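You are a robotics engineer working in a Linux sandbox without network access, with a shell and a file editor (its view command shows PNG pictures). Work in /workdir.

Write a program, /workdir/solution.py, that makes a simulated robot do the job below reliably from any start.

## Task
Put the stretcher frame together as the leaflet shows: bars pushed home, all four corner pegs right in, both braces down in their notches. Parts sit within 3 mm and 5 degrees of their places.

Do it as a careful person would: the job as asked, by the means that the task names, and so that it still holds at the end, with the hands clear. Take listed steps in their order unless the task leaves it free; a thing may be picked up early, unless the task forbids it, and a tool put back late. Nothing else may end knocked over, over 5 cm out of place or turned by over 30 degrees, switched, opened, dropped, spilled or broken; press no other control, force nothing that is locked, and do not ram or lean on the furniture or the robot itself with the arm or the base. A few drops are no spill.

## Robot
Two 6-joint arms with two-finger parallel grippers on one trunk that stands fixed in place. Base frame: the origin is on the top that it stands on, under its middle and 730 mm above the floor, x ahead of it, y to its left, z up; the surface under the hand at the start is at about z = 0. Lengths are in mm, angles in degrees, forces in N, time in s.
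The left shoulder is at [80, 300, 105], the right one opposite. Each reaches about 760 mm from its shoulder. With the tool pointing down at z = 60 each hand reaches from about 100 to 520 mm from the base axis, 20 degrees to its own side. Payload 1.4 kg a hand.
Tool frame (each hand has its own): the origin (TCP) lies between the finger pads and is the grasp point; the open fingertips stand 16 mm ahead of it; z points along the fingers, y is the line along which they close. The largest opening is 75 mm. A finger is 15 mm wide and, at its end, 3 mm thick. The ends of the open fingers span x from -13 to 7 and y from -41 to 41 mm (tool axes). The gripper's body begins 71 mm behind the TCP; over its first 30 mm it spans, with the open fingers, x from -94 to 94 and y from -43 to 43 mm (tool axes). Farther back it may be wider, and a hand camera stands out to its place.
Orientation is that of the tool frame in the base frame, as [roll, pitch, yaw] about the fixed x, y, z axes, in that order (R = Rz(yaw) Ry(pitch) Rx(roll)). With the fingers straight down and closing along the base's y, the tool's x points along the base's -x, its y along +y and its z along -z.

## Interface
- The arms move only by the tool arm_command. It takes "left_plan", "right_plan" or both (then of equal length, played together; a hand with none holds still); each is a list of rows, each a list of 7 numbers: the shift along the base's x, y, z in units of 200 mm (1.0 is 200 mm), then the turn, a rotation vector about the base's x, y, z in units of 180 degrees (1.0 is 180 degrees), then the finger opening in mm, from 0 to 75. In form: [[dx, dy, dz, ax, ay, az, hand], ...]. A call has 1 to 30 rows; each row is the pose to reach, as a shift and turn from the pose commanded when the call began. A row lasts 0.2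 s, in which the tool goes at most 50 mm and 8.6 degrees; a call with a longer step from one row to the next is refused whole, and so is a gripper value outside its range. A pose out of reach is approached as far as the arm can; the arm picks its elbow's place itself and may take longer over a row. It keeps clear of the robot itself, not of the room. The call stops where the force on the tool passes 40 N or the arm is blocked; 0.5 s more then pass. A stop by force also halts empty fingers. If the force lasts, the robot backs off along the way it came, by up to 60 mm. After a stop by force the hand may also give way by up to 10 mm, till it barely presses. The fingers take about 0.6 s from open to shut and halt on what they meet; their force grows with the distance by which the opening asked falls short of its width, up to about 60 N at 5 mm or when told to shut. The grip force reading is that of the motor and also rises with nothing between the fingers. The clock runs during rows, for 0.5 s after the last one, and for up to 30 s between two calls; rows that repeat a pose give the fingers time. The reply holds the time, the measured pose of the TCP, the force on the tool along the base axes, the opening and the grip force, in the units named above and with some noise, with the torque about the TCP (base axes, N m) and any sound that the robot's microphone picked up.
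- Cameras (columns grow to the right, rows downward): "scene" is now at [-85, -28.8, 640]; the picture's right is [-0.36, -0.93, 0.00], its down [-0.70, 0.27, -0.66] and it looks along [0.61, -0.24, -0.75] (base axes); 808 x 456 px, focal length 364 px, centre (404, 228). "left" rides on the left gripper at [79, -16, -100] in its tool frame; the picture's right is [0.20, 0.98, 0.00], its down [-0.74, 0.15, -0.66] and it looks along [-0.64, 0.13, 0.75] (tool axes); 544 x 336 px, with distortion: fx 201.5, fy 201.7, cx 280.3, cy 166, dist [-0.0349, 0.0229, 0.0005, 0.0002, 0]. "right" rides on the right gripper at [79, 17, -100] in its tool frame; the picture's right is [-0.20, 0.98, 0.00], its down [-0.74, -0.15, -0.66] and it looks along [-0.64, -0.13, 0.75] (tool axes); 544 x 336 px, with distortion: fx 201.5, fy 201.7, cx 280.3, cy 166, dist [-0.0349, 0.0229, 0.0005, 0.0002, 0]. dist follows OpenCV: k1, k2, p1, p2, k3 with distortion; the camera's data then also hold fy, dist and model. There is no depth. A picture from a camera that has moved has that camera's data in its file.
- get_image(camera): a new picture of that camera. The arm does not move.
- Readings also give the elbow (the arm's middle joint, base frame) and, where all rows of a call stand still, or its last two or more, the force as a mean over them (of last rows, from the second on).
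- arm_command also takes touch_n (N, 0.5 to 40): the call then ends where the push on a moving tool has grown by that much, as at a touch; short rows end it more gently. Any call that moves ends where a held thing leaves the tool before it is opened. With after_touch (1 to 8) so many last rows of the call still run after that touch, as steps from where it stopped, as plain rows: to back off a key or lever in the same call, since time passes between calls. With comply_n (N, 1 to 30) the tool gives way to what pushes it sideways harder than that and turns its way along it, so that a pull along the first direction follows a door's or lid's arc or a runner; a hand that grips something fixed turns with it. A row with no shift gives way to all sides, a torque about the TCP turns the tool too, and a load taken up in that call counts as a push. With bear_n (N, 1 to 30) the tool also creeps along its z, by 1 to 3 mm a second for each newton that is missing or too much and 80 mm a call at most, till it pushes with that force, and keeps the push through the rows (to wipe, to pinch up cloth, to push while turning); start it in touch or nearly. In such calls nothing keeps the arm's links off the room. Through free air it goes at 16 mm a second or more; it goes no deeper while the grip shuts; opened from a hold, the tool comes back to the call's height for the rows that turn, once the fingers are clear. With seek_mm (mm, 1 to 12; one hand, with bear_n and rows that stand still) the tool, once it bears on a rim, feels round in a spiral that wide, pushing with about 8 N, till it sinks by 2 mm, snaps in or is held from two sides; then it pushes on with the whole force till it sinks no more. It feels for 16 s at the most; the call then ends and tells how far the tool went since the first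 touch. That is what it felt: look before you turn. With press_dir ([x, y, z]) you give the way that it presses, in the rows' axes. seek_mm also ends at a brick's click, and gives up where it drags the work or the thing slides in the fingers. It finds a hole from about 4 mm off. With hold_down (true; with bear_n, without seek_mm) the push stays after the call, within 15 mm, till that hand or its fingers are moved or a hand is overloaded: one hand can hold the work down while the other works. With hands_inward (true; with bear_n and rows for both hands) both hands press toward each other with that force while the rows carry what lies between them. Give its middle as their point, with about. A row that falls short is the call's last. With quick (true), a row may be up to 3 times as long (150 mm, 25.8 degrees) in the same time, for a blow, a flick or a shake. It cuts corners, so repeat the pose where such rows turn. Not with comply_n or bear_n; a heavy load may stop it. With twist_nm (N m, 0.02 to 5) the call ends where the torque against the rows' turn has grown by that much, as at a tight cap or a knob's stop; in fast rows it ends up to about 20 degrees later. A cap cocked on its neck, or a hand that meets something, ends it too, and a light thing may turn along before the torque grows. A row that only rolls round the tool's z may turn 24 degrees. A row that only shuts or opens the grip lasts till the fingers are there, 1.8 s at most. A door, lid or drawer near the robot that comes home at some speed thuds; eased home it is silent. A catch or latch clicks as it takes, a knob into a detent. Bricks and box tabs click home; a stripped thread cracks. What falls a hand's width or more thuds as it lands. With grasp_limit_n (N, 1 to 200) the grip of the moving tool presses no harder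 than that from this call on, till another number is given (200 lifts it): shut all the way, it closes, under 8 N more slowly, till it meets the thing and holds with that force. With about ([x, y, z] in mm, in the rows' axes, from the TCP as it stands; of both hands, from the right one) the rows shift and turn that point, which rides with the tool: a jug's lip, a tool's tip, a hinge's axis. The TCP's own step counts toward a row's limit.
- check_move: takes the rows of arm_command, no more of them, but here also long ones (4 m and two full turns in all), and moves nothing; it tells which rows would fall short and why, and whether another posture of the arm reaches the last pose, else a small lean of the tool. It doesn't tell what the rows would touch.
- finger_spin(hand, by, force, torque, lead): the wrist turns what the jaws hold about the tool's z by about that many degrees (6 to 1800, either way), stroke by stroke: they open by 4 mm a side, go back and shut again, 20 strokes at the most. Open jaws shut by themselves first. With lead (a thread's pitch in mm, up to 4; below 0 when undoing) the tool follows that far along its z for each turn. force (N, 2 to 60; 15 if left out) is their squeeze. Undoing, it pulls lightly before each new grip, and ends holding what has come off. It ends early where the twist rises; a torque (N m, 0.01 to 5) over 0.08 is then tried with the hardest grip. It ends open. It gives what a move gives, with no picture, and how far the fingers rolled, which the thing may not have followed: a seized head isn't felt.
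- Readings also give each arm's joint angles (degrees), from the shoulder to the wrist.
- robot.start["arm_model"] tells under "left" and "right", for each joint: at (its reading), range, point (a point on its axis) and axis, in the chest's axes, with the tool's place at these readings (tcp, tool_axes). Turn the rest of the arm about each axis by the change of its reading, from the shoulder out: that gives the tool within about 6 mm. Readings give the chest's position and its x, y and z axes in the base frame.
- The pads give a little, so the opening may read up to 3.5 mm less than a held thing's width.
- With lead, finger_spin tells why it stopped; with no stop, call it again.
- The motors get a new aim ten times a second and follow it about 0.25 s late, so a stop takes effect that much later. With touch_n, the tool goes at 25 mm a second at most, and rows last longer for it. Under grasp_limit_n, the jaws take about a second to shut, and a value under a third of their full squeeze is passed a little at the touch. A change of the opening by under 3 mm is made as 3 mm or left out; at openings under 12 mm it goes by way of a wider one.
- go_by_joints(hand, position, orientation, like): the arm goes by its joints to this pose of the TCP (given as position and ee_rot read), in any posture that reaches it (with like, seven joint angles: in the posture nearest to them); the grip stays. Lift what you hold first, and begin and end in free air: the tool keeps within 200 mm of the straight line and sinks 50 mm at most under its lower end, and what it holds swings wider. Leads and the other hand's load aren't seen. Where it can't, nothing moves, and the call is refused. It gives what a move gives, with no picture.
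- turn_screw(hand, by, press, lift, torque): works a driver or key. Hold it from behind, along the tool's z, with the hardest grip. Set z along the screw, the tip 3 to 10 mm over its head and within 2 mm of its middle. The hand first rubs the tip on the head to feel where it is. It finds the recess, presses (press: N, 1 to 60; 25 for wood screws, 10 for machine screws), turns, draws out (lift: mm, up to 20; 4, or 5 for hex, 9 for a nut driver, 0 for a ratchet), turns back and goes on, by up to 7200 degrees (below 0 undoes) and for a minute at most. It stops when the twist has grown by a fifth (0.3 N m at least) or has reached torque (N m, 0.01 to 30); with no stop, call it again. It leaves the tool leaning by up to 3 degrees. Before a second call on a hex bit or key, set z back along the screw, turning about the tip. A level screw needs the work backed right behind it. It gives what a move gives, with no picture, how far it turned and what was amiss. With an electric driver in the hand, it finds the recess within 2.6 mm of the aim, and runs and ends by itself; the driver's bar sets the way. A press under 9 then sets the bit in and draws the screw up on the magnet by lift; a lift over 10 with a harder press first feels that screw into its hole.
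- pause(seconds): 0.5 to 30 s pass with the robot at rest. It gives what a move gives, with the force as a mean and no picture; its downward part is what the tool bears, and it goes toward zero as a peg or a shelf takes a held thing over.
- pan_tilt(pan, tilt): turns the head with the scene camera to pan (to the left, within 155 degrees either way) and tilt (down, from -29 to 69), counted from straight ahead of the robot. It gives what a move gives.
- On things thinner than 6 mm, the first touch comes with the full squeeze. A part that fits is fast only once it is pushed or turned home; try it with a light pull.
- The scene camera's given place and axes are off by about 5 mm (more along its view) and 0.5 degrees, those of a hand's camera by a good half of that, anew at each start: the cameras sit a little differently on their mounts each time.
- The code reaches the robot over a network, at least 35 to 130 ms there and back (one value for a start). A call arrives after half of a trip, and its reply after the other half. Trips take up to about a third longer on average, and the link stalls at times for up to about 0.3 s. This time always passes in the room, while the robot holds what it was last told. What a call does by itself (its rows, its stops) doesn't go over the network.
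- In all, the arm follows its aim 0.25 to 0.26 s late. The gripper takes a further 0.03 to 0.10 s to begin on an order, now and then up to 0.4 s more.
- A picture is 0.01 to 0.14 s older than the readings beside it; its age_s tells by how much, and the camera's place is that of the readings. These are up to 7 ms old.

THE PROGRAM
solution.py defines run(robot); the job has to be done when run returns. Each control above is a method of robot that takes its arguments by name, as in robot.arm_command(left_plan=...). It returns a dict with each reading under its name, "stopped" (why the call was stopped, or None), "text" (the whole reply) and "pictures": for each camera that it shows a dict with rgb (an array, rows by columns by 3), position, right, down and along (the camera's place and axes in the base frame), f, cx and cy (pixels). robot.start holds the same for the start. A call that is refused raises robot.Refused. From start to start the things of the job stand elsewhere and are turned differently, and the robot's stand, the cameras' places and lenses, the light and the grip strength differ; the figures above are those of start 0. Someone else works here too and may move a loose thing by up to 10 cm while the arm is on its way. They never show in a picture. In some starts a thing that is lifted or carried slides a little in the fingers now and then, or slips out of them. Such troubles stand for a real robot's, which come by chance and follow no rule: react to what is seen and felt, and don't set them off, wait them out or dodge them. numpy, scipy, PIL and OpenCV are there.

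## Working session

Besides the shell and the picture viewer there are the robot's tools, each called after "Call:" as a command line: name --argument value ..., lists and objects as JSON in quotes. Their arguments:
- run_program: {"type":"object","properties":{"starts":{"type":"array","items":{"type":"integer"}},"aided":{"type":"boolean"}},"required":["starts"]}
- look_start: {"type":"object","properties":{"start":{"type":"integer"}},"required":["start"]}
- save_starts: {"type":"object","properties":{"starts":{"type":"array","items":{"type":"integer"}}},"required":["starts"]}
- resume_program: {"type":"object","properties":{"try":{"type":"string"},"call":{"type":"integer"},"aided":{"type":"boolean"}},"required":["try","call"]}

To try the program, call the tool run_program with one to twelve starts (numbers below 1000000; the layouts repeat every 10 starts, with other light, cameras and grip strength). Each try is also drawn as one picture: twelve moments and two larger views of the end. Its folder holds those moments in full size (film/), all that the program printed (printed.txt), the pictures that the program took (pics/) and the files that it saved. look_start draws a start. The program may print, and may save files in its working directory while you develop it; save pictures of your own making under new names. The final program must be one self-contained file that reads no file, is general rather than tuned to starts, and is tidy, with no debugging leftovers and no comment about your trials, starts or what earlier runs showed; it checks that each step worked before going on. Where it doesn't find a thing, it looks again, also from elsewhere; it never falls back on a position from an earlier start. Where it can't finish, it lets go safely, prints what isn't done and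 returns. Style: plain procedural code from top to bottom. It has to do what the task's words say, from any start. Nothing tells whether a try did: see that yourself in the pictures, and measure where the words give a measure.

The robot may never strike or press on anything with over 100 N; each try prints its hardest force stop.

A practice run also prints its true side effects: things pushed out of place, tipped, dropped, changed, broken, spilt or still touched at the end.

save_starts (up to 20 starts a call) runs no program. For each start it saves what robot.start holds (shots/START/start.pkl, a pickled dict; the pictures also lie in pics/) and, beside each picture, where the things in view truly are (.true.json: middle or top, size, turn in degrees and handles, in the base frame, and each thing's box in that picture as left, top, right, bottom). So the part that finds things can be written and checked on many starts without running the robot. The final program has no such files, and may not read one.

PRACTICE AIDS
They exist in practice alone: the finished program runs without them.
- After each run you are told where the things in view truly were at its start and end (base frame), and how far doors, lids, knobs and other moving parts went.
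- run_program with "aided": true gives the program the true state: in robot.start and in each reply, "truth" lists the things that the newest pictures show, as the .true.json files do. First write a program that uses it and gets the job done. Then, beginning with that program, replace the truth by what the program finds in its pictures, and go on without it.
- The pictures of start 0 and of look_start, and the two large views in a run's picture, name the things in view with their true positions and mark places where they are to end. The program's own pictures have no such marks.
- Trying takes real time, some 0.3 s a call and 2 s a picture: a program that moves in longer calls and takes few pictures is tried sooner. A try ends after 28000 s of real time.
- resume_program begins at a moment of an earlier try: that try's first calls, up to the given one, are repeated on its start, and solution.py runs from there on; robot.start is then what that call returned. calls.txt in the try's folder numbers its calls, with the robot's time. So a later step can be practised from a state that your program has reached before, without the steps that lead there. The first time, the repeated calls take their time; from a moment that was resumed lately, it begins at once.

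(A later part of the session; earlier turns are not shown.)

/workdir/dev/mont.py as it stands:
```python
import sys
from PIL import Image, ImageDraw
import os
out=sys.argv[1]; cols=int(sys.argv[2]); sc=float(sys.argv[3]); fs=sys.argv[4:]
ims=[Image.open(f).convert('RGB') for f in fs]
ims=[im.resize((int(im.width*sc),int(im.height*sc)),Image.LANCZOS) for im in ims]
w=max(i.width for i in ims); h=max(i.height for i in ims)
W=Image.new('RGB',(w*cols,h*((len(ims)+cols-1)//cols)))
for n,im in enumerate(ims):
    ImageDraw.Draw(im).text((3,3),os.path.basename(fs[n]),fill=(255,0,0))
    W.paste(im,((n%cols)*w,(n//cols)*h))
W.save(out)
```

Call:
run_program --starts '[55,45,49,50,51,53,54,56,57,58,59,65]'

```text
start 55: the program ran to its end; ended at 1196 s after 715 calls; force stops 0; side effects: none; picture: runs/025_start55/film.png
truly, at the start (base frame, mm): long stretcher bar middle [306.0, -292.0, 23.0], turned 90.0 degrees; long stretcher bar middle [433.0, -666.0, 23.0], turned -179.0 degrees; short stretcher bar middle [442.0, -516.0, 23.0], turned 88.0 degrees; short stretcher bar middle [419.0, -66.0, 23.0], turned 92.0 degrees; short cross brace middle [433.0, -591.0, 18.0], turned -180.0 degrees; long cross brace middle [428.0, 9.0, 18.0], turned -180.0 degrees; corner peg middle [513.0, 94.0, 32.0], turned 90.0 degrees; corner peg middle [463.0, 94.0, 32.0], turned 90.0 degrees; corner peg middle [413.0, 93.0, 32.0], turned 90.0 degrees; corner peg middle [363.0, 93.0, 32.0], turned 90.0 degrees; leaflet middle [83.0, -636.0, 133.0], turned 101.0 degrees; peg holder middle [438.0, 94.0, 24.0], turned 90.0 degrees; work board middle [431.0, -291.0, 6.0], turned 90.0 degrees; tape measure middle [-145.0, -885.0, 33.0], turned -70.0 degrees
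truly, at the end (base frame, mm): long stretcher bar middle [283.0, -292.0, 23.0], turned 90.0 degrees; long stretcher bar middle [487.0, -291.0, 23.0], turned 90.0 degrees; short stretcher bar middle [386.0, -423.0, 23.0], turned 90.0 degrees; short stretcher bar middle [385.0, -159.0, 23.0], turned 90.0 degrees; short cross brace middle [385.0, -291.0, 28.0], turned -180.0 degrees; long cross brace middle [385.0, -291.0, 28.0], turned 90.0 degrees; corner peg middle [488.0, -423.0, 30.0], turned 42.0 degrees; corner peg middle [487.0, -159.0, 30.0], turned 65.0 degrees; corner peg middle [284.0, -424.0, 30.0], turned 15.0 degrees; corner peg middle [283.0, -160.0, 30.0], turned 75.0 degrees; peg holder middle [440.0, 91.0, 24.0], turned 90.0 degrees; leaflet middle [83.0, -636.0, 133.0], turned 101.0 degrees; work board middle [431.0, -291.0, 6.0], turned 90.0 degrees
[714] The frame is together.

start 45: the program ran to its end; ended at 847 s after 597 calls; force stops 0; side effects: none; picture: runs/025_start45/film.png
truly, at the start (base frame, mm): long stretcher bar middle [306.0, -292.0, 23.0], turned 90.0 degrees; long stretcher bar middle [433.0, -666.0, 23.0], turned -179.0 degrees; short stretcher bar middle [442.0, -516.0, 23.0], turned 88.0 degrees; short stretcher bar middle [419.0, -66.0, 23.0], turned 92.0 degrees; short cross brace middle [433.0, -591.0, 18.0], turned -180.0 degrees; long cross brace middle [428.0, 9.0, 18.0], turned -180.0 degrees; corner peg middle [513.0, 94.0, 32.0], turned 90.0 degrees; corner peg middle [463.0, 94.0, 32.0], turned 90.0 degrees; corner peg middle [413.0, 93.0, 32.0], turned 90.0 degrees; corner peg middle [363.0, 93.0, 32.0], turned 90.0 degrees; leaflet middle [83.0, -636.0, 133.0], turned 101.0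 degrees; peg holder middle [438.0, 94.0, 24.0], turned 90.0 degrees; work board middle [431.0, -291.0, 6.0], turned 90.0 degrees
truly, at the end (base frame, mm): long stretcher bar middle [279.0, -201.0, 23.0], turned 80.0 degrees; long stretcher bar middle [521.0, -208.0, 23.0], turned 85.0 degrees; short stretcher bar middle [361.0, -339.0, 23.0], turned 88.0 degrees; short stretcher bar middle [429.0, -72.0, 23.0], turned 91.0 degrees; short cross brace middle [433.0, -591.0, 18.0], turned -180.0 degrees; long cross brace middle [428.0, 9.0, 18.0], turned -180.0 degrees; corner peg middle [513.0, 94.0, 32.0], turned 90.0 degrees; corner peg middle [463.0, 94.0, 32.0], turned 90.0 degrees; corner peg middle [413.0, 93.0, 32.0], turned 90.0 degrees; corner peg middle [363.0, 93.0, 32.0], turned 90.0 degrees; peg holder middle [438.0, 94.0, 24.0], turned 90.0 degrees; leaflet middle [83.0, -636.0, 133.0], turned 101.0 degrees; work board middle [431.0, -291.0, 6.0], turned 90.0 degrees
[66] Trouble: the short bar isn't where it was
[71] found S0 [425.6 -71.4   2.4] -> [482.9 -87.6   2.1]
[277] Trouble: the long bar isn't where it was
[282] found A [ 277.9 -295.5  -89.1] -> [ 268.6 -293.9  -94.4]
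[345] Trouble: the short bar isn't where it was
[350] found B [ 492.8 -298.7  -86.6] -> [ 528.9 -212.4  -95.5]
[370] Trouble: the short bar is nowhere to be seen
[395] Trouble: the short bar is nowhere to be seen
[420] Trouble: the short bar is nowhere to be seen
[445] Trouble: the short bar is nowhere to be seen
[470] Trouble: the short bar is nowhere to be seen
[495] Trouble: the short bar is nowhere to be seen
[520] Trouble: the short bar is nowhere to be seen
[545] Trouble: the short bar is nowhere to be seen
[570] Trouble: the short bar is nowhere to be seen
[595] Trouble: the short bar is nowhere to be seen
[596] Not done: the first long bar isn't laid out; a short bar isn't home; a short bar isn't home; the second long bar isn't home; a corner peg isn't in; a corner peg isn't in; a corner peg isn't in; a corner peg isn't in; the short brace isn't down; the long brace isn't down.

start 49: the program ran to its end; ended at 1000 s after 571 calls; force stops 0; side effects: none; picture: runs/025_start49/film.png
truly, at the start (base frame, mm): long stretcher bar middle [250.0, -305.0, 23.0], turned 90.0 degrees; long stretcher bar middle [375.0, -680.0, 23.0], turned -179.0 degrees; short stretcher bar middle [385.0, -530.0, 23.0], turned 88.0 degrees; short stretcher bar middle [365.0, -80.0, 23.0], turned 92.0 degrees; short cross brace middle [375.0, -605.0, 18.0], turned 180.0 degrees; long cross brace middle [375.0, -5.0, 18.0], turned 180.0 degrees; corner peg middle [460.0, 80.0, 32.0], turned 90.0 degrees; corner peg middle [410.0, 80.0, 32.0], turned 90.0 degrees; corner peg middle [360.0, 80.0, 32.0], turned 90.0 degrees; corner peg middle [310.0, 80.0, 32.0], turned 90.0 degrees; leaflet middle [45.0, -662.0, 133.0], turned 88.0 degrees; peg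 holder middle [385.0, 80.0, 24.0], turned 90.0 degrees; work board middle [375.0, -305.0, 6.0], turned 90.0 degrees
truly, at the end (base frame, mm): long stretcher bar middle [248.0, -298.0, 23.0], turned 90.0 degrees; long stretcher bar middle [453.0, -299.0, 23.0], turned 90.0 degrees; short stretcher bar middle [351.0, -432.0, 23.0], turned 90.0 degrees; short stretcher bar middle [351.0, -167.0, 23.0], turned 90.0 degrees; short cross brace middle [351.0, -298.0, 28.0], turned 180.0 degrees; long cross brace middle [351.0, -298.0, 28.0], turned 90.0 degrees; corner peg middle [453.0, -431.0, 30.0], turned 17.0 degrees; corner peg middle [453.0, -167.0, 30.0], turned 60.0 degrees; corner peg middle [248.0, -431.0, 30.0], turned 15.0 degrees; corner peg middle [249.0, -167.0, 30.0], turned 74.0 degrees; peg holder middle [386.0, 84.0, 24.0], turned 90.0 degrees; work board middle [375.0, -305.0, 6.0], turned 90.0 degrees; leaflet middle [45.0, -662.0, 133.0], turned 88.0 degrees
[570] The frame is together.

start 50: the program ran to its end; ended at 1010 s after 613 calls; force stops 0; side effects: none; picture: runs/025_start50/film.png
truly, at the start (base frame, mm): long stretcher bar middle [250.0, -305.0, 23.0], turned 90.0 degrees; long stretcher bar middle [375.0, -680.0, 23.0], turned -179.0 degrees; short stretcher bar middle [385.0, -530.0, 23.0], turned 88.0 degrees; short stretcher bar middle [365.0, -80.0, 23.0], turned 92.0 degrees; short cross brace middle [375.0, -605.0, 18.0], turned 180.0 degrees; long cross brace middle [375.0, -5.0, 18.0], turned 180.0 degrees; corner peg middle [460.0, 80.0, 32.0], turned 90.0 degrees; corner peg middle [410.0, 80.0, 32.0], turned 90.0 degrees; corner peg middle [360.0, 80.0, 32.0], turned 90.0 degrees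; corner peg middle [310.0, 80.0, 32.0], turned 90.0 degrees; leaflet middle [17.0, -629.0, 133.0], turned 89.0 degrees; peg holder middle [385.0, 80.0, 24.0], turned 90.0 degrees; work board middle [375.0, -305.0, 6.0], turned 90.0 degrees
truly, at the end (base frame, mm): long stretcher bar middle [248.0, -307.0, 23.0], turned 90.0 degrees; long stretcher bar middle [452.0, -307.0, 23.0], turned 90.0 degrees; short stretcher bar middle [350.0, -439.0, 23.0], turned 90.0 degrees; short stretcher bar middle [350.0, -174.0, 23.0], turned 90.0 degrees; short cross brace middle [350.0, -307.0, 28.0], turned 180.0 degrees; long cross brace middle [350.0, -308.0, 28.0], turned 90.0 degrees; corner peg middle [452.0, -439.0, 30.0], turned 26.0 degrees; corner peg middle [452.0, -175.0, 30.0], turned 57.0 degrees; corner peg middle [248.0, -439.0, 30.0], turned 10.0 degrees; corner peg middle [248.0, -175.0, 30.0], turned 68.0 degrees; peg holder middle [385.0, 79.0, 24.0], turned 90.0 degrees; work board middle [375.0, -305.0, 6.0], turned 90.0 degrees; leaflet middle [17.0, -629.0, 133.0], turned 89.0 degrees
[612] The frame is together.

start 51: the program ran to its end; ended at 946 s after 560 calls; force stops 0; side effects: none; picture: runs/025_start51/film.png
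truly, at the start (base frame, mm): long stretcher bar middle [251.0, -314.0, 23.0], turned 89.0 degrees; long stretcher bar middle [369.0, -691.0, 23.0], turned 180.0 degrees; short stretcher bar middle [382.0, -542.0, 23.0], turned 87.0 degrees; short stretcher bar middle [371.0, -91.0, 23.0], turned 91.0 degrees; short cross brace middle [371.0, -616.0, 18.0], turned 179.0 degrees; long cross brace middle [382.0, -16.0, 18.0], turned 179.0 degrees; corner peg middle [469.0, 67.0, 32.0], turned 89.0 degrees; corner peg middle [419.0, 68.0, 32.0], turned 89.0 degrees; corner peg middle [369.0, 69.0, 32.0], turned 89.0 degrees; corner peg middle [319.0, 70.0, 32.0], turned 89.0 degrees; work board middle [376.0, -316.0, 6.0], turned 89.0 degrees; peg holder middle [394.0, 68.0, 24.0], turned 89.0 degrees
truly, at the end (base frame, mm): long stretcher bar middle [251.0, -315.0, 23.0], turned 89.0 degrees; long stretcher bar middle [456.0, -318.0, 23.0], turned 89.0 degrees; short stretcher bar middle [352.0, -448.0, 23.0], turned 89.0 degrees; short stretcher bar middle [356.0, -184.0, 23.0], turned 89.0 degrees; short cross brace middle [354.0, -317.0, 28.0], turned 179.0 degrees; long cross brace middle [354.0, -317.0, 28.0], turned 89.0 degrees; corner peg middle [453.0, -450.0, 30.0], turned 38.0 degrees; corner peg middle [458.0, -186.0, 30.0], turned 66.0 degrees; corner peg middle [249.0, -447.0, 30.0], turned 14.0 degrees; corner peg middle [253.0, -182.0, 30.0], turned 74.0 degrees; peg holder middle [390.0, 75.0, 24.0], turned 91.0 degrees; work board middle [376.0, -316.0, 6.0], turned 89.0 degrees; leaflet middle [24.0, -613.0, 133.0], turned 89.0 degrees
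[16] Trouble: the short bar isn't where it was
[21] found S0 [378.5 -90.9   1.1] -> [ 432.3 -151.8    3.5]
[559] The frame is together.

start 53: the program ran to its end; ended at 1069 s after 639 calls; force stops 0; side effects: none; picture: runs/025_start53/film.png
truly, at the start (base frame, mm): long stretcher bar middle [250.0, -305.0, 23.0], turned 90.0 degrees; long stretcher bar middle [375.0, -680.0, 23.0], turned -179.0 degrees; short stretcher bar middle [385.0, -530.0, 23.0], turned 88.0 degrees; short stretcher bar middle [365.0, -80.0, 23.0], turned 92.0 degrees; short cross brace middle [375.0, -605.0, 18.0], turned 180.0 degrees; long cross brace middle [375.0, -5.0, 18.0], turned 180.0 degrees; corner peg middle [460.0, 80.0, 32.0], turned 90.0 degrees; corner peg middle [410.0, 80.0, 32.0], turned 90.0 degrees; corner peg middle [360.0, 80.0, 32.0], turned 90.0 degrees; corner peg middle [310.0, 80.0, 32.0], turned 90.0 degrees; work board middle [375.0, -305.0, 6.0], turned 90.0 degrees; peg holder middle [385.0, 80.0, 24.0], turned 90.0 degrees
truly, at the end (base frame, mm): long stretcher bar middle [249.0, -301.0, 23.0], turned 90.0 degrees; long stretcher bar middle [453.0, -300.0, 23.0], turned 90.0 degrees; short stretcher bar middle [352.0, -434.0, 23.0], turned 90.0 degrees; short stretcher bar middle [351.0, -169.0, 23.0], turned 90.0 degrees; short cross brace middle [351.0, -300.0, 28.0], turned -180.0 degrees; long cross brace middle [352.0, -300.0, 28.0], turned 90.0 degrees; corner peg middle [454.0, -433.0, 30.0], turned 25.0 degrees; corner peg middle [453.0, -169.0, 30.0], turned 66.0 degrees; corner peg middle [250.0, -433.0, 30.0], turned 15.0 degrees; corner peg middle [249.0, -169.0, 30.0], turned 68.0 degrees;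 peg holder middle [387.0, 81.0, 24.0], turned 90.0 degrees; leaflet middle [65.0, -661.0, 133.0], turned 95.0 degrees; work board middle [375.0, -305.0, 6.0], turned 90.0 degrees
[16] Trouble: the short bar isn't where it was
[21] found S0 [378.2 -76.6   1.8] -> [ 423.4 -117.    -2.9]
[581] Trouble: the long brace doesn't go down
[638] The frame is together.

start 54: the program ran to its end; ended at 1081 s after 661 calls; force stops 0; side effects: none; picture: runs/025_start54/film.png
truly, at the start (base frame, mm): long stretcher bar middle [250.0, -305.0, 23.0], turned 90.0 degrees; long stretcher bar middle [375.0, -680.0, 23.0], turned -179.0 degrees; short stretcher bar middle [385.0, -530.0, 23.0], turned 88.0 degrees; short stretcher bar middle [365.0, -80.0, 23.0], turned 92.0 degrees; short cross brace middle [375.0, -605.0, 18.0], turned 180.0 degrees; long cross brace middle [375.0, -5.0, 18.0], turned 180.0 degrees; corner peg middle [460.0, 80.0, 32.0], turned 90.0 degrees; corner peg middle [410.0, 80.0, 32.0], turned 90.0 degrees; corner peg middle [360.0, 80.0, 32.0], turned 90.0 degrees; corner peg middle [310.0, 80.0, 32.0], turned 90.0 degrees; work board middle [375.0, -305.0, 6.0], turned 90.0 degrees; peg holder middle [385.0, 80.0, 24.0], turned 90.0 degrees
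truly, at the end (base frame, mm): long stretcher bar middle [250.0, -306.0, 23.0], turned 90.0 degrees; long stretcher bar middle [454.0, -305.0, 23.0], turned 90.0 degrees; short stretcher bar middle [353.0, -438.0, 23.0], turned 90.0 degrees; short stretcher bar middle [351.0, -173.0, 23.0], turned 90.0 degrees; short cross brace middle [352.0, -306.0, 28.0], turned -180.0 degrees; long cross brace middle [352.0, -306.0, 28.0], turned 90.0 degrees; corner peg middle [455.0, -437.0, 30.0], turned 24.0 degrees; corner peg middle [453.0, -173.0, 30.0], turned 71.0 degrees; corner peg middle [251.0, -438.0, 30.0], turned 10.0 degrees; corner peg middle [250.0, -174.0, 30.0], turned 75.0 degrees; peg holder middle [388.0, 81.0, 24.0], turned 89.0 degrees; work board middle [375.0, -305.0, 6.0], turned 90.0 degrees; leaflet middle [23.0, -642.0, 133.0], turned 96.0 degrees
[529] Trouble: the short brace isn't down
[660] The frame is together.

start 56: the program ran to its end; ended at 1647 s after 939 calls; force stops 0; side effects: none; picture: runs/025_start56/film.png
truly, at the start (base frame, mm): long stretcher bar middle [249.0, -296.0, 23.0], turned 91.0 degrees; long stretcher bar middle [380.0, -669.0, 23.0], turned -178.0 degrees; short stretcher bar middle [387.0, -519.0, 23.0], turned 89.0 degrees; short stretcher bar middle [360.0, -69.0, 23.0], turned 93.0 degrees; short cross brace middle [379.0, -594.0, 18.0], turned -179.0 degrees; long cross brace middle [369.0, 6.0, 18.0], turned -179.0 degrees; corner peg middle [452.0, 93.0, 32.0], turned 91.0 degrees; corner peg middle [402.0, 92.0, 32.0], turned 91.0 degrees; corner peg middle [352.0, 91.0, 32.0], turned 91.0 degrees; corner peg middle [302.0, 90.0, 32.0], turned 91.0 degrees; work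 board middle [374.0, -294.0, 6.0], turned 91.0 degrees; peg holder middle [377.0, 91.0, 24.0], turned 91.0 degrees
truly, at the end (base frame, mm): long stretcher bar middle [246.0, -293.0, 23.0], turned 91.0 degrees; long stretcher bar middle [451.0, -291.0, 23.0], turned 91.0 degrees; short stretcher bar middle [350.0, -425.0, 23.0], turned 91.0 degrees; short stretcher bar middle [347.0, -160.0, 23.0], turned 91.0 degrees; short cross brace middle [349.0, -292.0, 28.0], turned -179.0 degrees; long cross brace middle [349.0, -292.0, 28.0], turned 91.0 degrees; corner peg middle [452.0, -423.0, 30.0], turned 16.0 degrees; corner peg middle [449.0, -159.0, 30.0], turned 46.0 degrees; corner peg middle [248.0, -425.0, 30.0], turned 16.0 degrees; corner peg middle [245.0, -161.0, 30.0], turned 75.0 degrees; peg holder middle [381.0, 96.0, 24.0], turned 88.0 degrees; work board middle [374.0, -294.0, 6.0], turned 91.0 degrees; leaflet middle [39.0, -645.0, 133.0], turned 84.0 degrees
[844] Trouble: the long brace doesn't go down
[938] The frame is together.

start 57: the program ran to its end; ended at 1029 s after 610 calls; force stops 0; side effects: none; picture: runs/025_start57/film.png
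truly, at the start (base frame, mm): long stretcher bar middle [247.0, -304.0, 23.0], turned 90.0 degrees; long stretcher bar middle [372.0, -679.0, 23.0], turned -179.0 degrees; short stretcher bar middle [382.0, -529.0, 23.0], turned 88.0 degrees; short stretcher bar middle [363.0, -79.0, 23.0], turned 92.0 degrees; short cross brace middle [372.0, -604.0, 18.0], turned 180.0 degrees; long cross brace middle [373.0, -4.0, 18.0], turned 180.0 degrees; corner peg middle [458.0, 80.0, 32.0], turned 90.0 degrees; corner peg middle [408.0, 81.0, 32.0], turned 90.0 degrees; corner peg middle [358.0, 81.0, 32.0], turned 90.0 degrees; corner peg middle [308.0, 81.0, 32.0], turned 90.0 degrees; leaflet middle [29.0, -624.0, 133.0], turned 78.0 degrees; peg holder middle [383.0, 81.0, 24.0], turned 90.0 degrees; work board middle [372.0, -304.0, 6.0], turned 90.0 degrees
truly, at the end (base frame, mm): long stretcher bar middle [245.0, -299.0, 23.0], turned 89.0 degrees; long stretcher bar middle [450.0, -301.0, 23.0], turned 89.0 degrees; short stretcher bar middle [346.0, -433.0, 23.0], turned 89.0 degrees; short stretcher bar middle [349.0, -169.0, 23.0], turned 89.0 degrees; short cross brace middle [348.0, -300.0, 28.0], turned 179.0 degrees; long cross brace middle [348.0, -300.0, 28.0], turned 89.0 degrees; corner peg middle [448.0, -434.0, 30.0], turned 15.0 degrees; corner peg middle [451.0, -169.0, 30.0], turned 44.0 degrees; corner peg middle [244.0, -432.0, 30.0], turned 15.0 degrees; corner peg middle [247.0, -167.0, 30.0], turned 74.0 degrees; peg holder middle [387.0, 84.0, 24.0], turned 90.0 degrees; work board middle [372.0, -304.0, 6.0], turned 90.0 degrees; leaflet middle [29.0, -624.0, 133.0], turned 78.0 degrees
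[609] The frame is together.

start 58: the program ran to its end; ended at 1141 s after 679 calls; force stops 0; side effects: none; picture: runs/025_start58/film.png
truly, at the start (base frame, mm): long stretcher bar middle [296.0, -297.0, 23.0], turned 90.0 degrees; long stretcher bar middle [424.0, -671.0, 23.0], turned -179.0 degrees; short stretcher bar middle [433.0, -521.0, 23.0], turned 88.0 degrees; short stretcher bar middle [410.0, -71.0, 23.0], turned 92.0 degrees; short cross brace middle [424.0, -596.0, 18.0], turned -180.0 degrees; long cross brace middle [419.0, 4.0, 18.0], turned -180.0 degrees; corner peg middle [503.0, 89.0, 32.0], turned 90.0 degrees; corner peg middle [453.0, 89.0, 32.0], turned 90.0 degrees; corner peg middle [403.0, 89.0, 32.0], turned 90.0 degrees; corner peg middle [353.0, 88.0, 32.0], turned 90.0 degrees; leaflet middle [65.0, -634.0, 133.0], turned 94.0 degrees; peg holder middle [428.0, 89.0, 24.0], turned 90.0 degrees; work board middle [421.0, -296.0, 6.0], turned 90.0 degrees
truly, at the end (base frame, mm): long stretcher bar middle [274.0, -290.0, 23.0], turned 90.0 degrees; long stretcher bar middle [478.0, -290.0, 23.0], turned 90.0 degrees; short stretcher bar middle [376.0, -423.0, 23.0], turned 90.0 degrees; short stretcher bar middle [376.0, -158.0, 23.0], turned 90.0 degrees; short cross brace middle [376.0, -290.0, 28.0], turned -180.0 degrees; long cross brace middle [376.0, -289.0, 28.0], turned 90.0 degrees; corner peg middle [478.0, -422.0, 30.0], turned 31.0 degrees; corner peg middle [478.0, -158.0, 30.0], turned 64.0 degrees; corner peg middle [274.0, -422.0, 30.0], turned 15.0 degrees; corner peg middle [274.0, -158.0, 30.0], turned 71.0 degrees; peg holder middle [430.0, 88.0, 24.0], turned 90.0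 degrees; leaflet middle [65.0, -634.0, 133.0], turned 94.0 degrees; work board middle [421.0, -296.0, 6.0], turned 90.0 degrees
[678] The frame is together.

start 59: the program ran to its end; ended at 990 s after 590 calls; force stops 0; side effects: none; picture: runs/025_start59/film.png
truly, at the start (base frame, mm): long stretcher bar middle [250.0, -305.0, 23.0], turned 90.0 degrees; long stretcher bar middle [375.0, -680.0, 23.0], turned -179.0 degrees; short stretcher bar middle [385.0, -530.0, 23.0], turned 88.0 degrees; short stretcher bar middle [365.0, -80.0, 23.0], turned 92.0 degrees; short cross brace middle [375.0, -605.0, 18.0], turned 180.0 degrees; long cross brace middle [375.0, -5.0, 18.0], turned 180.0 degrees; corner peg middle [460.0, 80.0, 32.0], turned 90.0 degrees; corner peg middle [410.0, 80.0, 32.0], turned 90.0 degrees; corner peg middle [360.0, 80.0, 32.0], turned 90.0 degrees; corner peg middle [310.0, 80.0, 32.0], turned 90.0 degrees; leaflet middle [45.0, -662.0, 133.0], turned 88.0 degrees; peg holder middle [385.0, 80.0, 24.0], turned 90.0 degrees; work board middle [375.0, -305.0, 6.0], turned 90.0 degrees
truly, at the end (base frame, mm): long stretcher bar middle [248.0, -304.0, 23.0], turned 89.0 degrees; long stretcher bar middle [452.0, -306.0, 23.0], turned 89.0 degrees; short stretcher bar middle [349.0, -438.0, 23.0], turned 89.0 degrees; short stretcher bar middle [352.0, -174.0, 23.0], turned 89.0 degrees; short cross brace middle [350.0, -305.0, 28.0], turned 179.0 degrees; long cross brace middle [351.0, -305.0, 28.0], turned 89.0 degrees; corner peg middle [451.0, -439.0, 30.0], turned 15.0 degrees; corner peg middle [453.0, -175.0, 30.0], turned 60.0 degrees; corner peg middle [250.0, -173.0, 30.0], turned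 74.0 degrees; peg holder middle [386.0, 82.0, 24.0], turned 91.0 degrees; work board middle [375.0, -305.0, 6.0], turned 90.0 degrees; leaflet middle [45.0, -662.0, 133.0], turned 88.0 degrees
[23] Trouble: the short bar isn't where it was
[28] found S0 [364.3 -83.2   2.1] -> [ 429.5 -102.9    3. ]
[589] The frame is together.

start 65: the program ran to its end; ended at 952 s after 567 calls; force stops 0; side effects: none; picture: runs/025_start65/film.png
truly, at the start (base frame, mm): long stretcher bar middle [306.0, -292.0, 23.0], turned 90.0 degrees; long stretcher bar middle [433.0, -666.0, 23.0], turned -179.0 degrees; short stretcher bar middle [442.0, -516.0, 23.0], turned 88.0 degrees; short stretcher bar middle [419.0, -66.0, 23.0], turned 92.0 degrees; short cross brace middle [433.0, -591.0, 18.0], turned -180.0 degrees; long cross brace middle [428.0, 9.0, 18.0], turned -180.0 degrees; corner peg middle [513.0, 94.0, 32.0], turned 90.0 degrees; corner peg middle [463.0, 94.0, 32.0], turned 90.0 degrees; corner peg middle [413.0, 93.0, 32.0], turned 90.0 degrees; corner peg middle [363.0, 93.0, 32.0], turned 90.0 degrees; leaflet middle [83.0, -636.0, 133.0], turned 101.0 degrees; peg holder middle [438.0, 94.0, 24.0], turned 90.0 degrees; work board middle [431.0, -291.0, 6.0], turned 90.0 degrees
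truly, at the end (base frame, mm): long stretcher bar middle [276.0, -282.0, 23.0], turned 90.0 degrees; long stretcher bar middle [480.0, -283.0, 23.0], turned 90.0 degrees; short stretcher bar middle [377.0, -415.0, 23.0], turned 90.0 degrees; short stretcher bar middle [379.0, -151.0, 23.0], turned 90.0 degrees; short cross brace middle [378.0, -282.0, 28.0], turned 180.0 degrees; long cross brace middle [378.0, -282.0, 28.0], turned 90.0 degrees; corner peg middle [479.0, -416.0, 30.0], turned 15.0 degrees; corner peg middle [481.0, -152.0, 30.0], turned 63.0 degrees; corner peg middle [275.0, -414.0, 30.0], turned 15.0 degrees; corner peg middle [277.0, -150.0, 30.0], turned 73.0 degrees; peg holder middle [438.0, 95.0, 24.0], turned 89.0 degrees; leaflet middle [83.0, -636.0, 133.0], turned 101.0 degrees; work board middle [431.0, -291.0, 6.0], turned 90.0 degrees
[232] found sb [ 430.1 -598.6   -0.2] -> [ 382.4 -624.9   -0.2]
[566] The frame is together.
```

View /workdir/runs/025_start45/film.png

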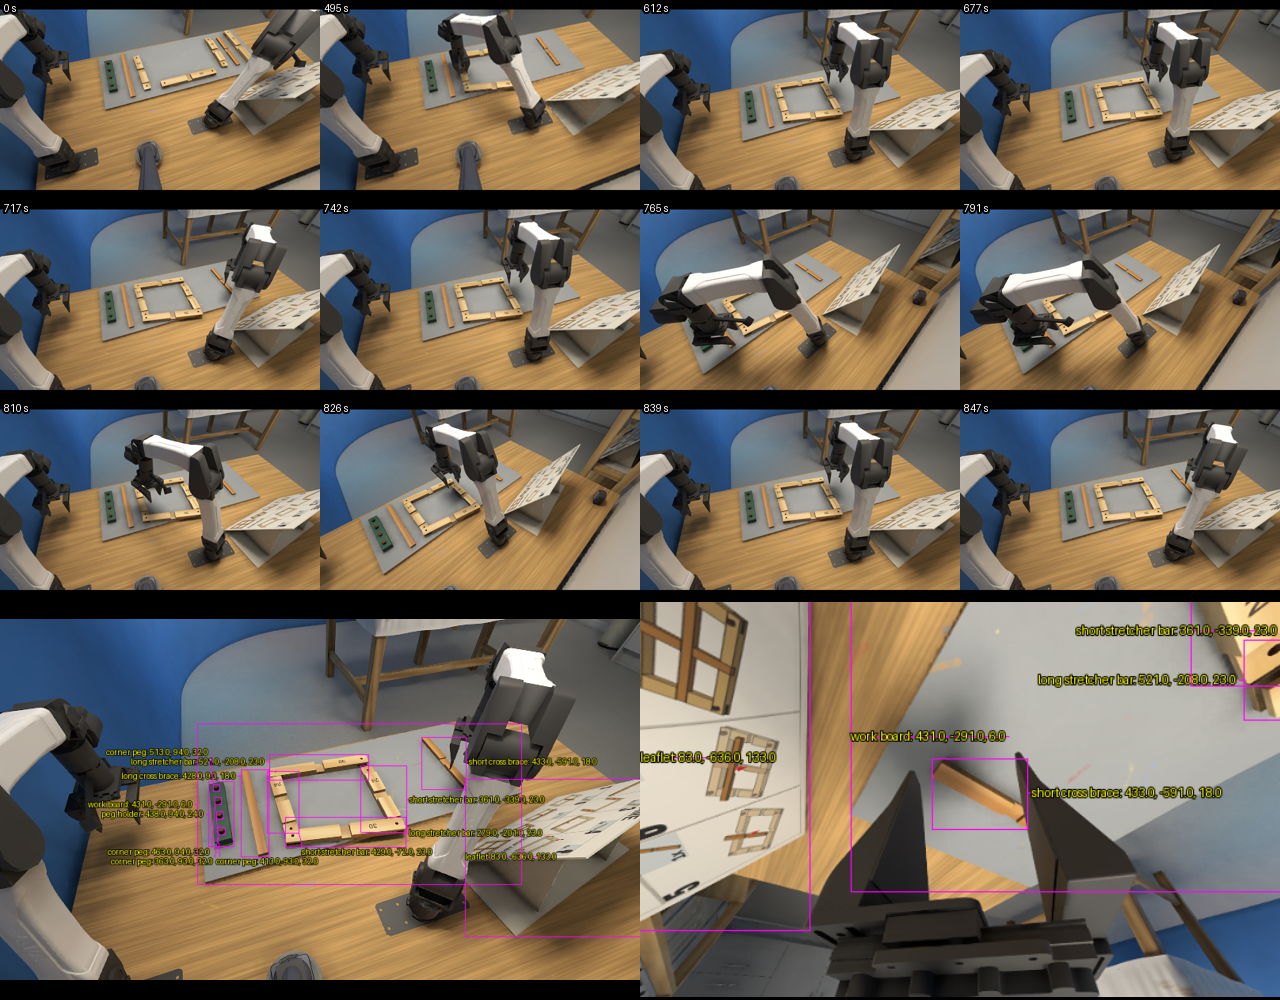

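```bash
cd /workdir && awk -F'[][]' '$2>=150 && $2<=372' runs/025_start45/looks.txt | cut -c1-200 | tail -120
```

```text
  [150] look [ 1.1 -0.5  0.3 -0.  -0.2 -0.1] bd:44/1.0 B:183/0.9 S1:167/1.0 sb:125/0.9
  [155] look [-0.   0.3  0.   0.   0.1 -0.1] bd:43/1.0 B:176/0.9 S1:163/1.0 sb:125/0.9
  [157] look [-0.1  0.8  0.9  0.2  0.  -0.1] bd:47/1.0 B:197/1.0 S1:140/1.0 sb:130/0.9
  [159] look [ 0.5  0.1 -0.3 -0.   0.  -0.1] bd:56/1.0 B:273/1.0 S1:140/0.9 sb:104/1.0
  [162] look [-0.1  0.3 -0.3 -0.   0.1  0.1] bd:75/1.0 A:83/1.0 B:168/1.0 S0:28/1.0 S1:140/0.9 sb:139/1.0
  [166] look [ 0.5 -0.8  0.8 -0.  -0.1 -0.1] bd:19/1.0 A:75/1.0 B:123/1.0 S1:140/1.0 sb:155/1.0
  [173] look [-0.5  0.8 -0.1  0.1  0.2 -0. ] A:94/1.0 B:113/1.0 S1:139/1.0 sb:166/1.0
  [179] look [-0.   0.1  0.   0.1 -0.  -0. ] A:92/1.0 B:113/1.0 S1:140/1.0 sb:164/1.0
  [184] look [ 0.7  0.  -0.3 -0.1 -0.1 -0. ] bd:44/1.0 A:72/1.0 B:133/1.0 S0:25/0.9 S1:206/1.0 sb:136/1.0
  [186] look [ 0.1 -0.   0.4  0.  -0.1  0.1] bd:30/1.0 B:168/1.0 S1:143/1.0 sb:207/1.0
  [188] look [-0.8 -0.3 -0.1 -0.   0.1  0. ] B:129/1.0 S1:139/1.0 sb:188/1.0
  [190] look [-0.2  0.1  0.1 -0.  -0.1  0.1] B:124/1.0 S1:143/1.0 sb:186/1.0
  [192] look [-0.5  0.1 -0.2  0.  -0.   0.1] B:119/1.0 S1:145/1.0 sb:181/1.0
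  [197] look [ 0.4  0.7 -0.2  0.  -0.   0. ] bd:14/1.0 A:192/1.0 B:125/1.0 S0:172/1.0 lb:29/0.8 S1:102/1.0 sb:143/1.0
  [199] look [ 0.1  0.7  0.3 -0.  -0.1  0. ] bd:17/1.0 A:215/1.0 B:93/1.0 S0:120/1.0 lb:135/0.9 S1:132/1.0 sb:121/1.0 h:24/1.0
[199] frame A [ 282.1 -295.1  -89.5] S0 [-0.04, 0.1, 0.1] S1 [-0.26, -1.6, -0.1]
[199] STEP the second long bar isn't home
  [201] look [ 0.2  1.7 -1.9  0.3  0.4 -0. ] bd:49/1.0 B:179/1.0 S1:39/0.9 sb:115/1.0
  [208] look [-1.  -0.4 -0.2  0.1  0.2 -0.2] bd:50/1.0 B:127/1.0 S1:15/1.0 sb:133/1.0
  [211] look [-0.1 -0.  -0.3  0.1  0.1  0. ] bd:50/1.0 B:190/1.0 S1:17/1.0 sb:132/1.0
  [213] look [-0.8 -0.5 -0.2 -0.1  0.2 -0.1] bd:50/1.0 B:129/1.0 sb:142/1.0
  [215] look [-0.3 -0.4  0.3  0.1  0.1  0. ] bd:48/1.0 B:137/1.0 sb:154/1.0
  [217] look [-0.  0.  0. -0.  0.  0.] bd:49/1.0 B:139/1.0 sb:170/1.0
  [219] look [-0.1  0.3  0.3 -0.   0.1 -0. ] bd:46/1.0 B:133/1.0 S1:42/1.0 sb:133/0.9
  [222] look [ 0.9  2.5 -0.8 -0.1 -0.1  0. ] A:106/1.0 B:140/0.6 S0:39/1.0 S1:34/0.9 sb:14/1.0
  [229] look [-1.1  0.3 -1.   0.1  0.3 -0.1] bd:15/1.0 A:94/1.0 B:137/0.6 S0:30/1.0 S1:30/0.9 sb:30/1.0
  [233] look [ 0.8 -1.   1.  -0.1 -0.1 -0.1] A:92/1.0 B:104/0.5 S0:30/1.0 S1:31/0.9
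  [233] look [ 0.9 -1.   1.1 -0.1 -0.1 -0.1] A:92/1.0 B:146/0.6 S0:29/1.0 S1:31/0.9 sb:15/0.5
  [233] look [ 0.9 -1.1  1.1 -0.1 -0.1 -0.2] A:92/1.0 B:147/0.9 S0:29/1.0 S1:32/0.9 sb:17/0.9
  [240] look [ 0.8 -0.  -0.2 -0.  -0.1 -0. ] A:91/1.0 B:140/0.8 S0:48/1.0 S1:32/1.0
  [246] look [ 0.5  0.9  0.2  0.2 -0.1 -0. ] A:93/1.0 B:113/0.9 S0:52/1.0 S1:33/0.9 sb:17/0.9
  [253] look [ 0.3 -0.4 -0.3 -0.1 -0.  -0. ] A:93/1.0 B:114/0.9 S0:44/1.0 S1:34/0.9 sb:16/0.9
  [258] look [-0.2  0.2  0.2 -0.   0.1  0.1] bd:18/1.0 A:102/1.0 B:123/1.0 S1:46/0.9 sb:54/1.0
  [260] look [-0.7  0.8 -0.3  0.1  0.1 -0. ] B:438/1.0 S1:92/0.8
  [266] look [-0.2  0.3 -0.9 -0.   0.1  0.1] B:493/1.0 S1:50/0.9
  [268] look [-0.   0.1  0.7 -0.   0.   0. ] B:493/1.0 S1:45/1.0
  [270] look [ 0.   0.1 -0.   0.   0.2  0. ] B:473/1.0 S1:33/1.0
  [275] look [ 0.6  0.7  0.2 -0.   0.1 -0.1] bd:45/0.9 A:123/0.3 B:109/1.0 S0:189/0.9 lb:30/1.0 S1:104/0.4 sb:142/1.0
  [275] look [ 0.7  0.8  0.2 -0.   0.1 -0.1] bd:40/1.0 A:119/0.3 B:109/1.0 S0:189/0.9 lb:30/1.0 S1:101/0.4 sb:142/1.0
  [275] look [ 0.3  0.5 -0.3 -0.  -0.   0. ] bd:40/1.0 A:110/1.0 B:107/1.0 S0:173/1.0 lb:31/1.0 S1:132/0.4 sb:142/1.0
  [275] look [ 0.7  0.5  0.2  0.   0.1 -0.1] bd:40/1.0 A:121/0.3 B:109/1.0 S0:189/0.9 lb:30/1.0 sb:143/1.0
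  [277] look [ 0.1  0.5  0.3  0.1  0.1 -0. ] bd:22/1.0 A:176/0.3 B:62/0.9 S0:128/1.0 lb:138/1.0 S1:112/0.5 sb:122/1.0 h:28/1.0
  [277] look [ 0.   0.5  0.4  0.1  0.1 -0. ] bd:24/1.0 A:174/0.3 B:62/0.9 S0:128/1.0 lb:138/1.0 S1:112/0.5 sb:122/1.0 h:28/1.0
  [277] look [-0.5  0.4 -0.1  0.1 -0.   0. ] bd:22/1.0 A:143/0.5 B:62/0.9 S0:127/1.0 lb:138/1.0 S1:130/0.5 sb:121/1.0 h:27/1.0
  [277] look [-0.1  0.7  0.6  0.   0.1 -0. ] bd:33/0.7 A:143/0.5 B:62/0.9 S0:163/0.8 lb:138/1.0 sb:121/1.0 h:27/1.0
[277] Trouble: the long bar isn't where it was
  [282] look 0 long bar:56/1.0
  [282] look 0 long bar:113/0.9
[282] found A [ 277.9 -295.5  -89.1] -> [ 268.6 -293.9  -94.4]
  [284] look [-0.1  0.9 -0.4 -0.2  0.1 -0. ] bd:114/1.0 B:116/0.9 S1:87/0.4 sb:59/1.0
  [284] look [-0.1  0.9 -0.4 -0.2  0.  -0. ] bd:114/1.0 B:116/0.9 S1:88/0.4 sb:59/1.0
  [284] look [-0.1  0.8 -0.4 -0.2  0.1 -0. ] bd:114/1.0 B:116/0.9 S1:87/0.5 sb:59/1.0
  [284] look [-0.   0.7 -0.3 -0.1  0.1 -0. ] bd:113/1.0 B:116/0.9 sb:59/1.0
  [286] look [ 0.   1.1 -0.  -0.   0.1 -0.1] bd:100/1.0 A:68/1.0 B:169/1.0 S0:128/1.0 S1:94/0.6 sb:73/1.0
  [286] look [ 0.   1.2 -0.  -0.   0.1 -0.1] bd:101/1.0 A:68/1.0 B:169/1.0 S0:128/1.0 S1:93/0.5 sb:73/1.0
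  [286] look [-0.   1.1 -0.  -0.   0.1 -0.1] bd:100/1.0 A:70/1.0 B:170/1.0 S0:128/1.0 S1:94/0.6 sb:73/1.0
  [286] look [ 0.   1.  -0.  -0.   0.1 -0.1] bd:99/1.0 A:66/1.0 B:170/1.0 S0:128/1.0 sb:73/1.0
  [288] look [ 0.6  0.4  0.4  0.1 -0.1 -0.1] A:119/1.0 B:82/0.9 S0:88/1.0 lb:167/1.0 S1:205/0.3 sb:70/1.0 h:65/0.9 p1:18/1.0 p2:21/1.0 p3:18/1.0
  [288] look [ 0.6  0.4  0.4  0.1 -0.1 -0.1] A:120/1.0 B:82/0.9 S0:88/1.0 lb:167/1.0 S1:204/0.3 sb:70/1.0 h:65/0.9 p1:18/1.0 p2:21/1.0 p3:18/1.0
  [288] look [ 0.6  0.4  0.4  0.1 -0.1 -0.1] A:121/1.0 B:82/0.9 S0:88/1.0 lb:167/1.0 S1:202/0.3 sb:71/1.0 h:65/0.9 p1:18/1.0 p2:21/1.0 p3:18/1.0
  [288] look [ 0.6  0.4  0.4  0.1 -0.1 -0.1] A:118/1.0 B:83/0.9 S0:88/1.0 lb:167/1.0 sb:71/1.0 h:65/0.9 p1:18/1.0 p2:21/1.0 p3:18/1.0
  [290] look [-0.1  1.2  0.  -0.1  0.1 -0.1] bd:38/1.0 A:45/0.9 B:147/1.0 S0:108/0.8 lb:73/1.0 h:30/1.0 p3:15/1.0
[290] STEP the first long bar isn't laid out
  [292] look [-0.2 -0.   0.2 -0.2  0.1 -0. ] A:122/1.0 B:99/1.0 S0:117/1.0 lb:174/1.0 S1:127/0.6 sb:51/1.0 h:40/1.0 p0:16/1.0
  [292] look [-0.2 -0.   0.2 -0.2  0.1 -0. ] A:122/1.0 B:99/1.0 S0:117/1.0 lb:174/1.0 S1:126/0.6 sb:51/1.0 h:40/1.0 p0:16/1.0
  [292] look [-0.1 -0.1  0.2 -0.2  0.1 -0. ] A:122/1.0 B:99/1.0 S0:117/1.0 lb:174/1.0 S1:125/0.6 sb:51/1.0 h:40/1.0 p0:16/1.0
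  [292] look [-0.2 -0.1  0.2 -0.2  0.1 -0. ] A:122/1.0 B:100/1.0 S0:117/1.0 lb:174/1.0 sb:51/1.0 h:40/1.0 p0:16/1.0
  [295] look [ 0.4 -0.1 -0.4 -0.   0.  -0. ] A:84/1.0 B:94/1.0 S0:210/1.0 lb:168/1.0 S1:111/0.5 sb:43/1.0 h:30/1.0
  [295] look [ 0.4 -0.1 -0.4 -0.   0.  -0. ] A:84/1.0 B:94/1.0 S0:210/1.0 lb:168/1.0 S1:112/0.5 sb:43/1.0 h:30/1.0
  [295] look [ 0.4 -0.1 -0.4 -0.   0.  -0. ] A:85/1.0 B:94/0.9 S0:210/1.0 lb:168/1.0 S1:112/0.4 sb:43/1.0 h:30/1.0
  [295] look [ 0.4 -0.1 -0.4 -0.   0.  -0. ] A:85/1.0 B:95/0.9 S0:210/1.0 lb:168/1.0 sb:43/1.0 h:30/1.0
  [297] look [-0.1  0.   0.1  0.   0.   0. ] A:76/1.0 B:77/1.0 S0:215/0.9 lb:153/1.0 S1:100/0.5 sb:37/1.0 h:28/1.0
  [297] look [-0.1  0.   0.1  0.   0.   0. ] A:76/1.0 B:77/1.0 S0:216/0.9 lb:153/1.0 S1:100/0.5 sb:37/1.0 h:28/1.0
  [297] look [-0.1  0.   0.1  0.   0.   0. ] A:76/1.0 B:76/1.0 S0:215/0.9 lb:153/1.0 S1:92/0.5 sb:37/1.0 h:28/1.0
  [297] look [-0.1  0.   0.1  0.   0.   0. ] A:76/1.0 B:77/1.0 S0:215/0.9 lb:153/1.0 sb:37/1.0 h:28/1.0
  [299] look [ 0.4  0.2  0.2 -0.   0.1 -0. ] A:67/1.0 B:75/0.9 S0:225/0.9 lb:132/1.0 S1:79/0.5 sb:29/1.0 h:19/0.9
  [299] look [ 0.4  0.2  0.2 -0.   0.1 -0. ] A:67/1.0 B:75/0.9 S0:225/0.9 lb:132/1.0 S1:79/0.5 sb:29/1.0 h:19/0.9
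  [299] look [ 0.4  0.1  0.2 -0.   0.1 -0. ] A:67/1.0 B:76/0.9 S0:225/0.9 lb:132/1.0 S1:76/0.6 sb:29/1.0 h:19/0.9
  [301] look [ 0.2  0.   0.4 -0.1  0.1  0. ] A:68/1.0 B:88/1.0 S0:125/0.9 lb:146/1.0 S1:71/0.6 sb:28/1.0 h:19/0.9
  [304] look [ 0.4 -0.2  0.8  0.5  0.4  0.3] B:157/0.0 S0:162/0.9 lb:180/0.7 S1:75/0.2 sb:17/0.9 h:35/1.0
  [304] look [ 0.5 -0.2  0.7  0.5  0.4  0.3] B:157/0.0 S0:162/0.9 lb:180/0.7 S1:75/0.2 sb:16/0.9 h:35/1.0
  [304] look [ 0.5  1.4 -0.6  0.4 -0.   0. ] B:111/0.2 S0:156/0.9 lb:179/0.7 S1:80/0.2 sb:16/1.0 h:34/1.0
  [304] look [ 0.6  1.4 -0.6  0.4 -0.   0.1] B:111/0.2 S0:165/0.9 lb:179/0.7 S1:80/0.2 sb:16/1.0 h:34/1.0
  [307] look [ 0.5  2.   2.3 -0.3  0.   0.1] bd:39/1.0 S0:160/0.9 lb:128/1.0 h:100/1.0 p0:26/1.0 p1:33/1.0 p2:39/1.0
  [313] look [ 0.6  0.3 -0.8  0.2  0.2  0.1] S0:170/0.9 lb:146/1.0 h:71/1.0 p0:26/1.0 p1:35/1.0 p2:28/1.0
  [320] look [ 0.4 -0.6 -0.1 -0.1  0.2  0. ] S0:171/0.9 lb:145/1.0 h:90/1.0 p0:22/1.0 p1:36/1.0 p2:26/1.0
  [322] look [ 1.4  0.4  0.9 -0.  -0.1  0. ] bd:21/1.0 S0:168/0.9 lb:144/0.9 h:89/1.0 p0:24/1.0 p1:36/1.0 p2:27/1.0
  [325] look [ 0.6 -0.1 -0.5 -0.1  0.1  0.1] bd:17/1.0 S0:171/0.9 lb:147/1.0 h:88/1.0 p0:24/1.0 p1:36/1.0 p2:21/1.0
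  [332] look [-0.1 -0.1  0.6 -0.1  0.   0.1] S0:171/0.9 lb:156/1.0 h:72/1.0 p0:21/1.0 p1:33/1.0
  [338] look [ 0.4  0.1  0.2 -0.1 -0.1 -0.1] S0:171/0.9 lb:160/1.0 h:68/1.0 p0:22/1.0 p1:29/1.0
  [343] look [ 1.1  0.7 -1.3 -0.1 -0.   0.1] bd:32/1.0 S0:150/0.9 lb:123/1.0 h:93/1.0 p0:25/1.0 p1:32/1.0 p2:41/1.0
  [345] look [-0.   0.2  0.4 -0.1 -0.1  0.1] bd:67/1.0 sb:117/1.0
[345] Trouble: the short bar isn't where it was
  [350] look 0 long bar:114/1.0 short bar:74/0.5
  [350] look 0 
[350] found B [ 492.8 -298.7  -86.6] -> [ 528.9 -212.4  -95.5]
  [360] look 0 
  [360] look 0 
  [360] look 0 short bar:42/0.4
  [360] look 0 short bar:135/0.4
  [360] look 0 short bar:63/0.4
  [360] look 0 short bar:115/0.5
  [370] look 0 short bar:68/0.5
  [370] look 0 
  [370] look 0 short bar:62/0.5
  [370] look 0 short bar:134/0.4
  [370] look 0 short bar:19/0.7
  [370] look 0 short bar:143/0.4
[370] Trouble: the short bar is nowhere to be seen
```

```bash
cd /workdir && python3 dev/mont.py tmp/m.jpg 2 0.7 runs/025_start45/ov/{0219,0222,0246,0258,0270,0275,0277,0286}.jpg
```

```text
(no output)
```

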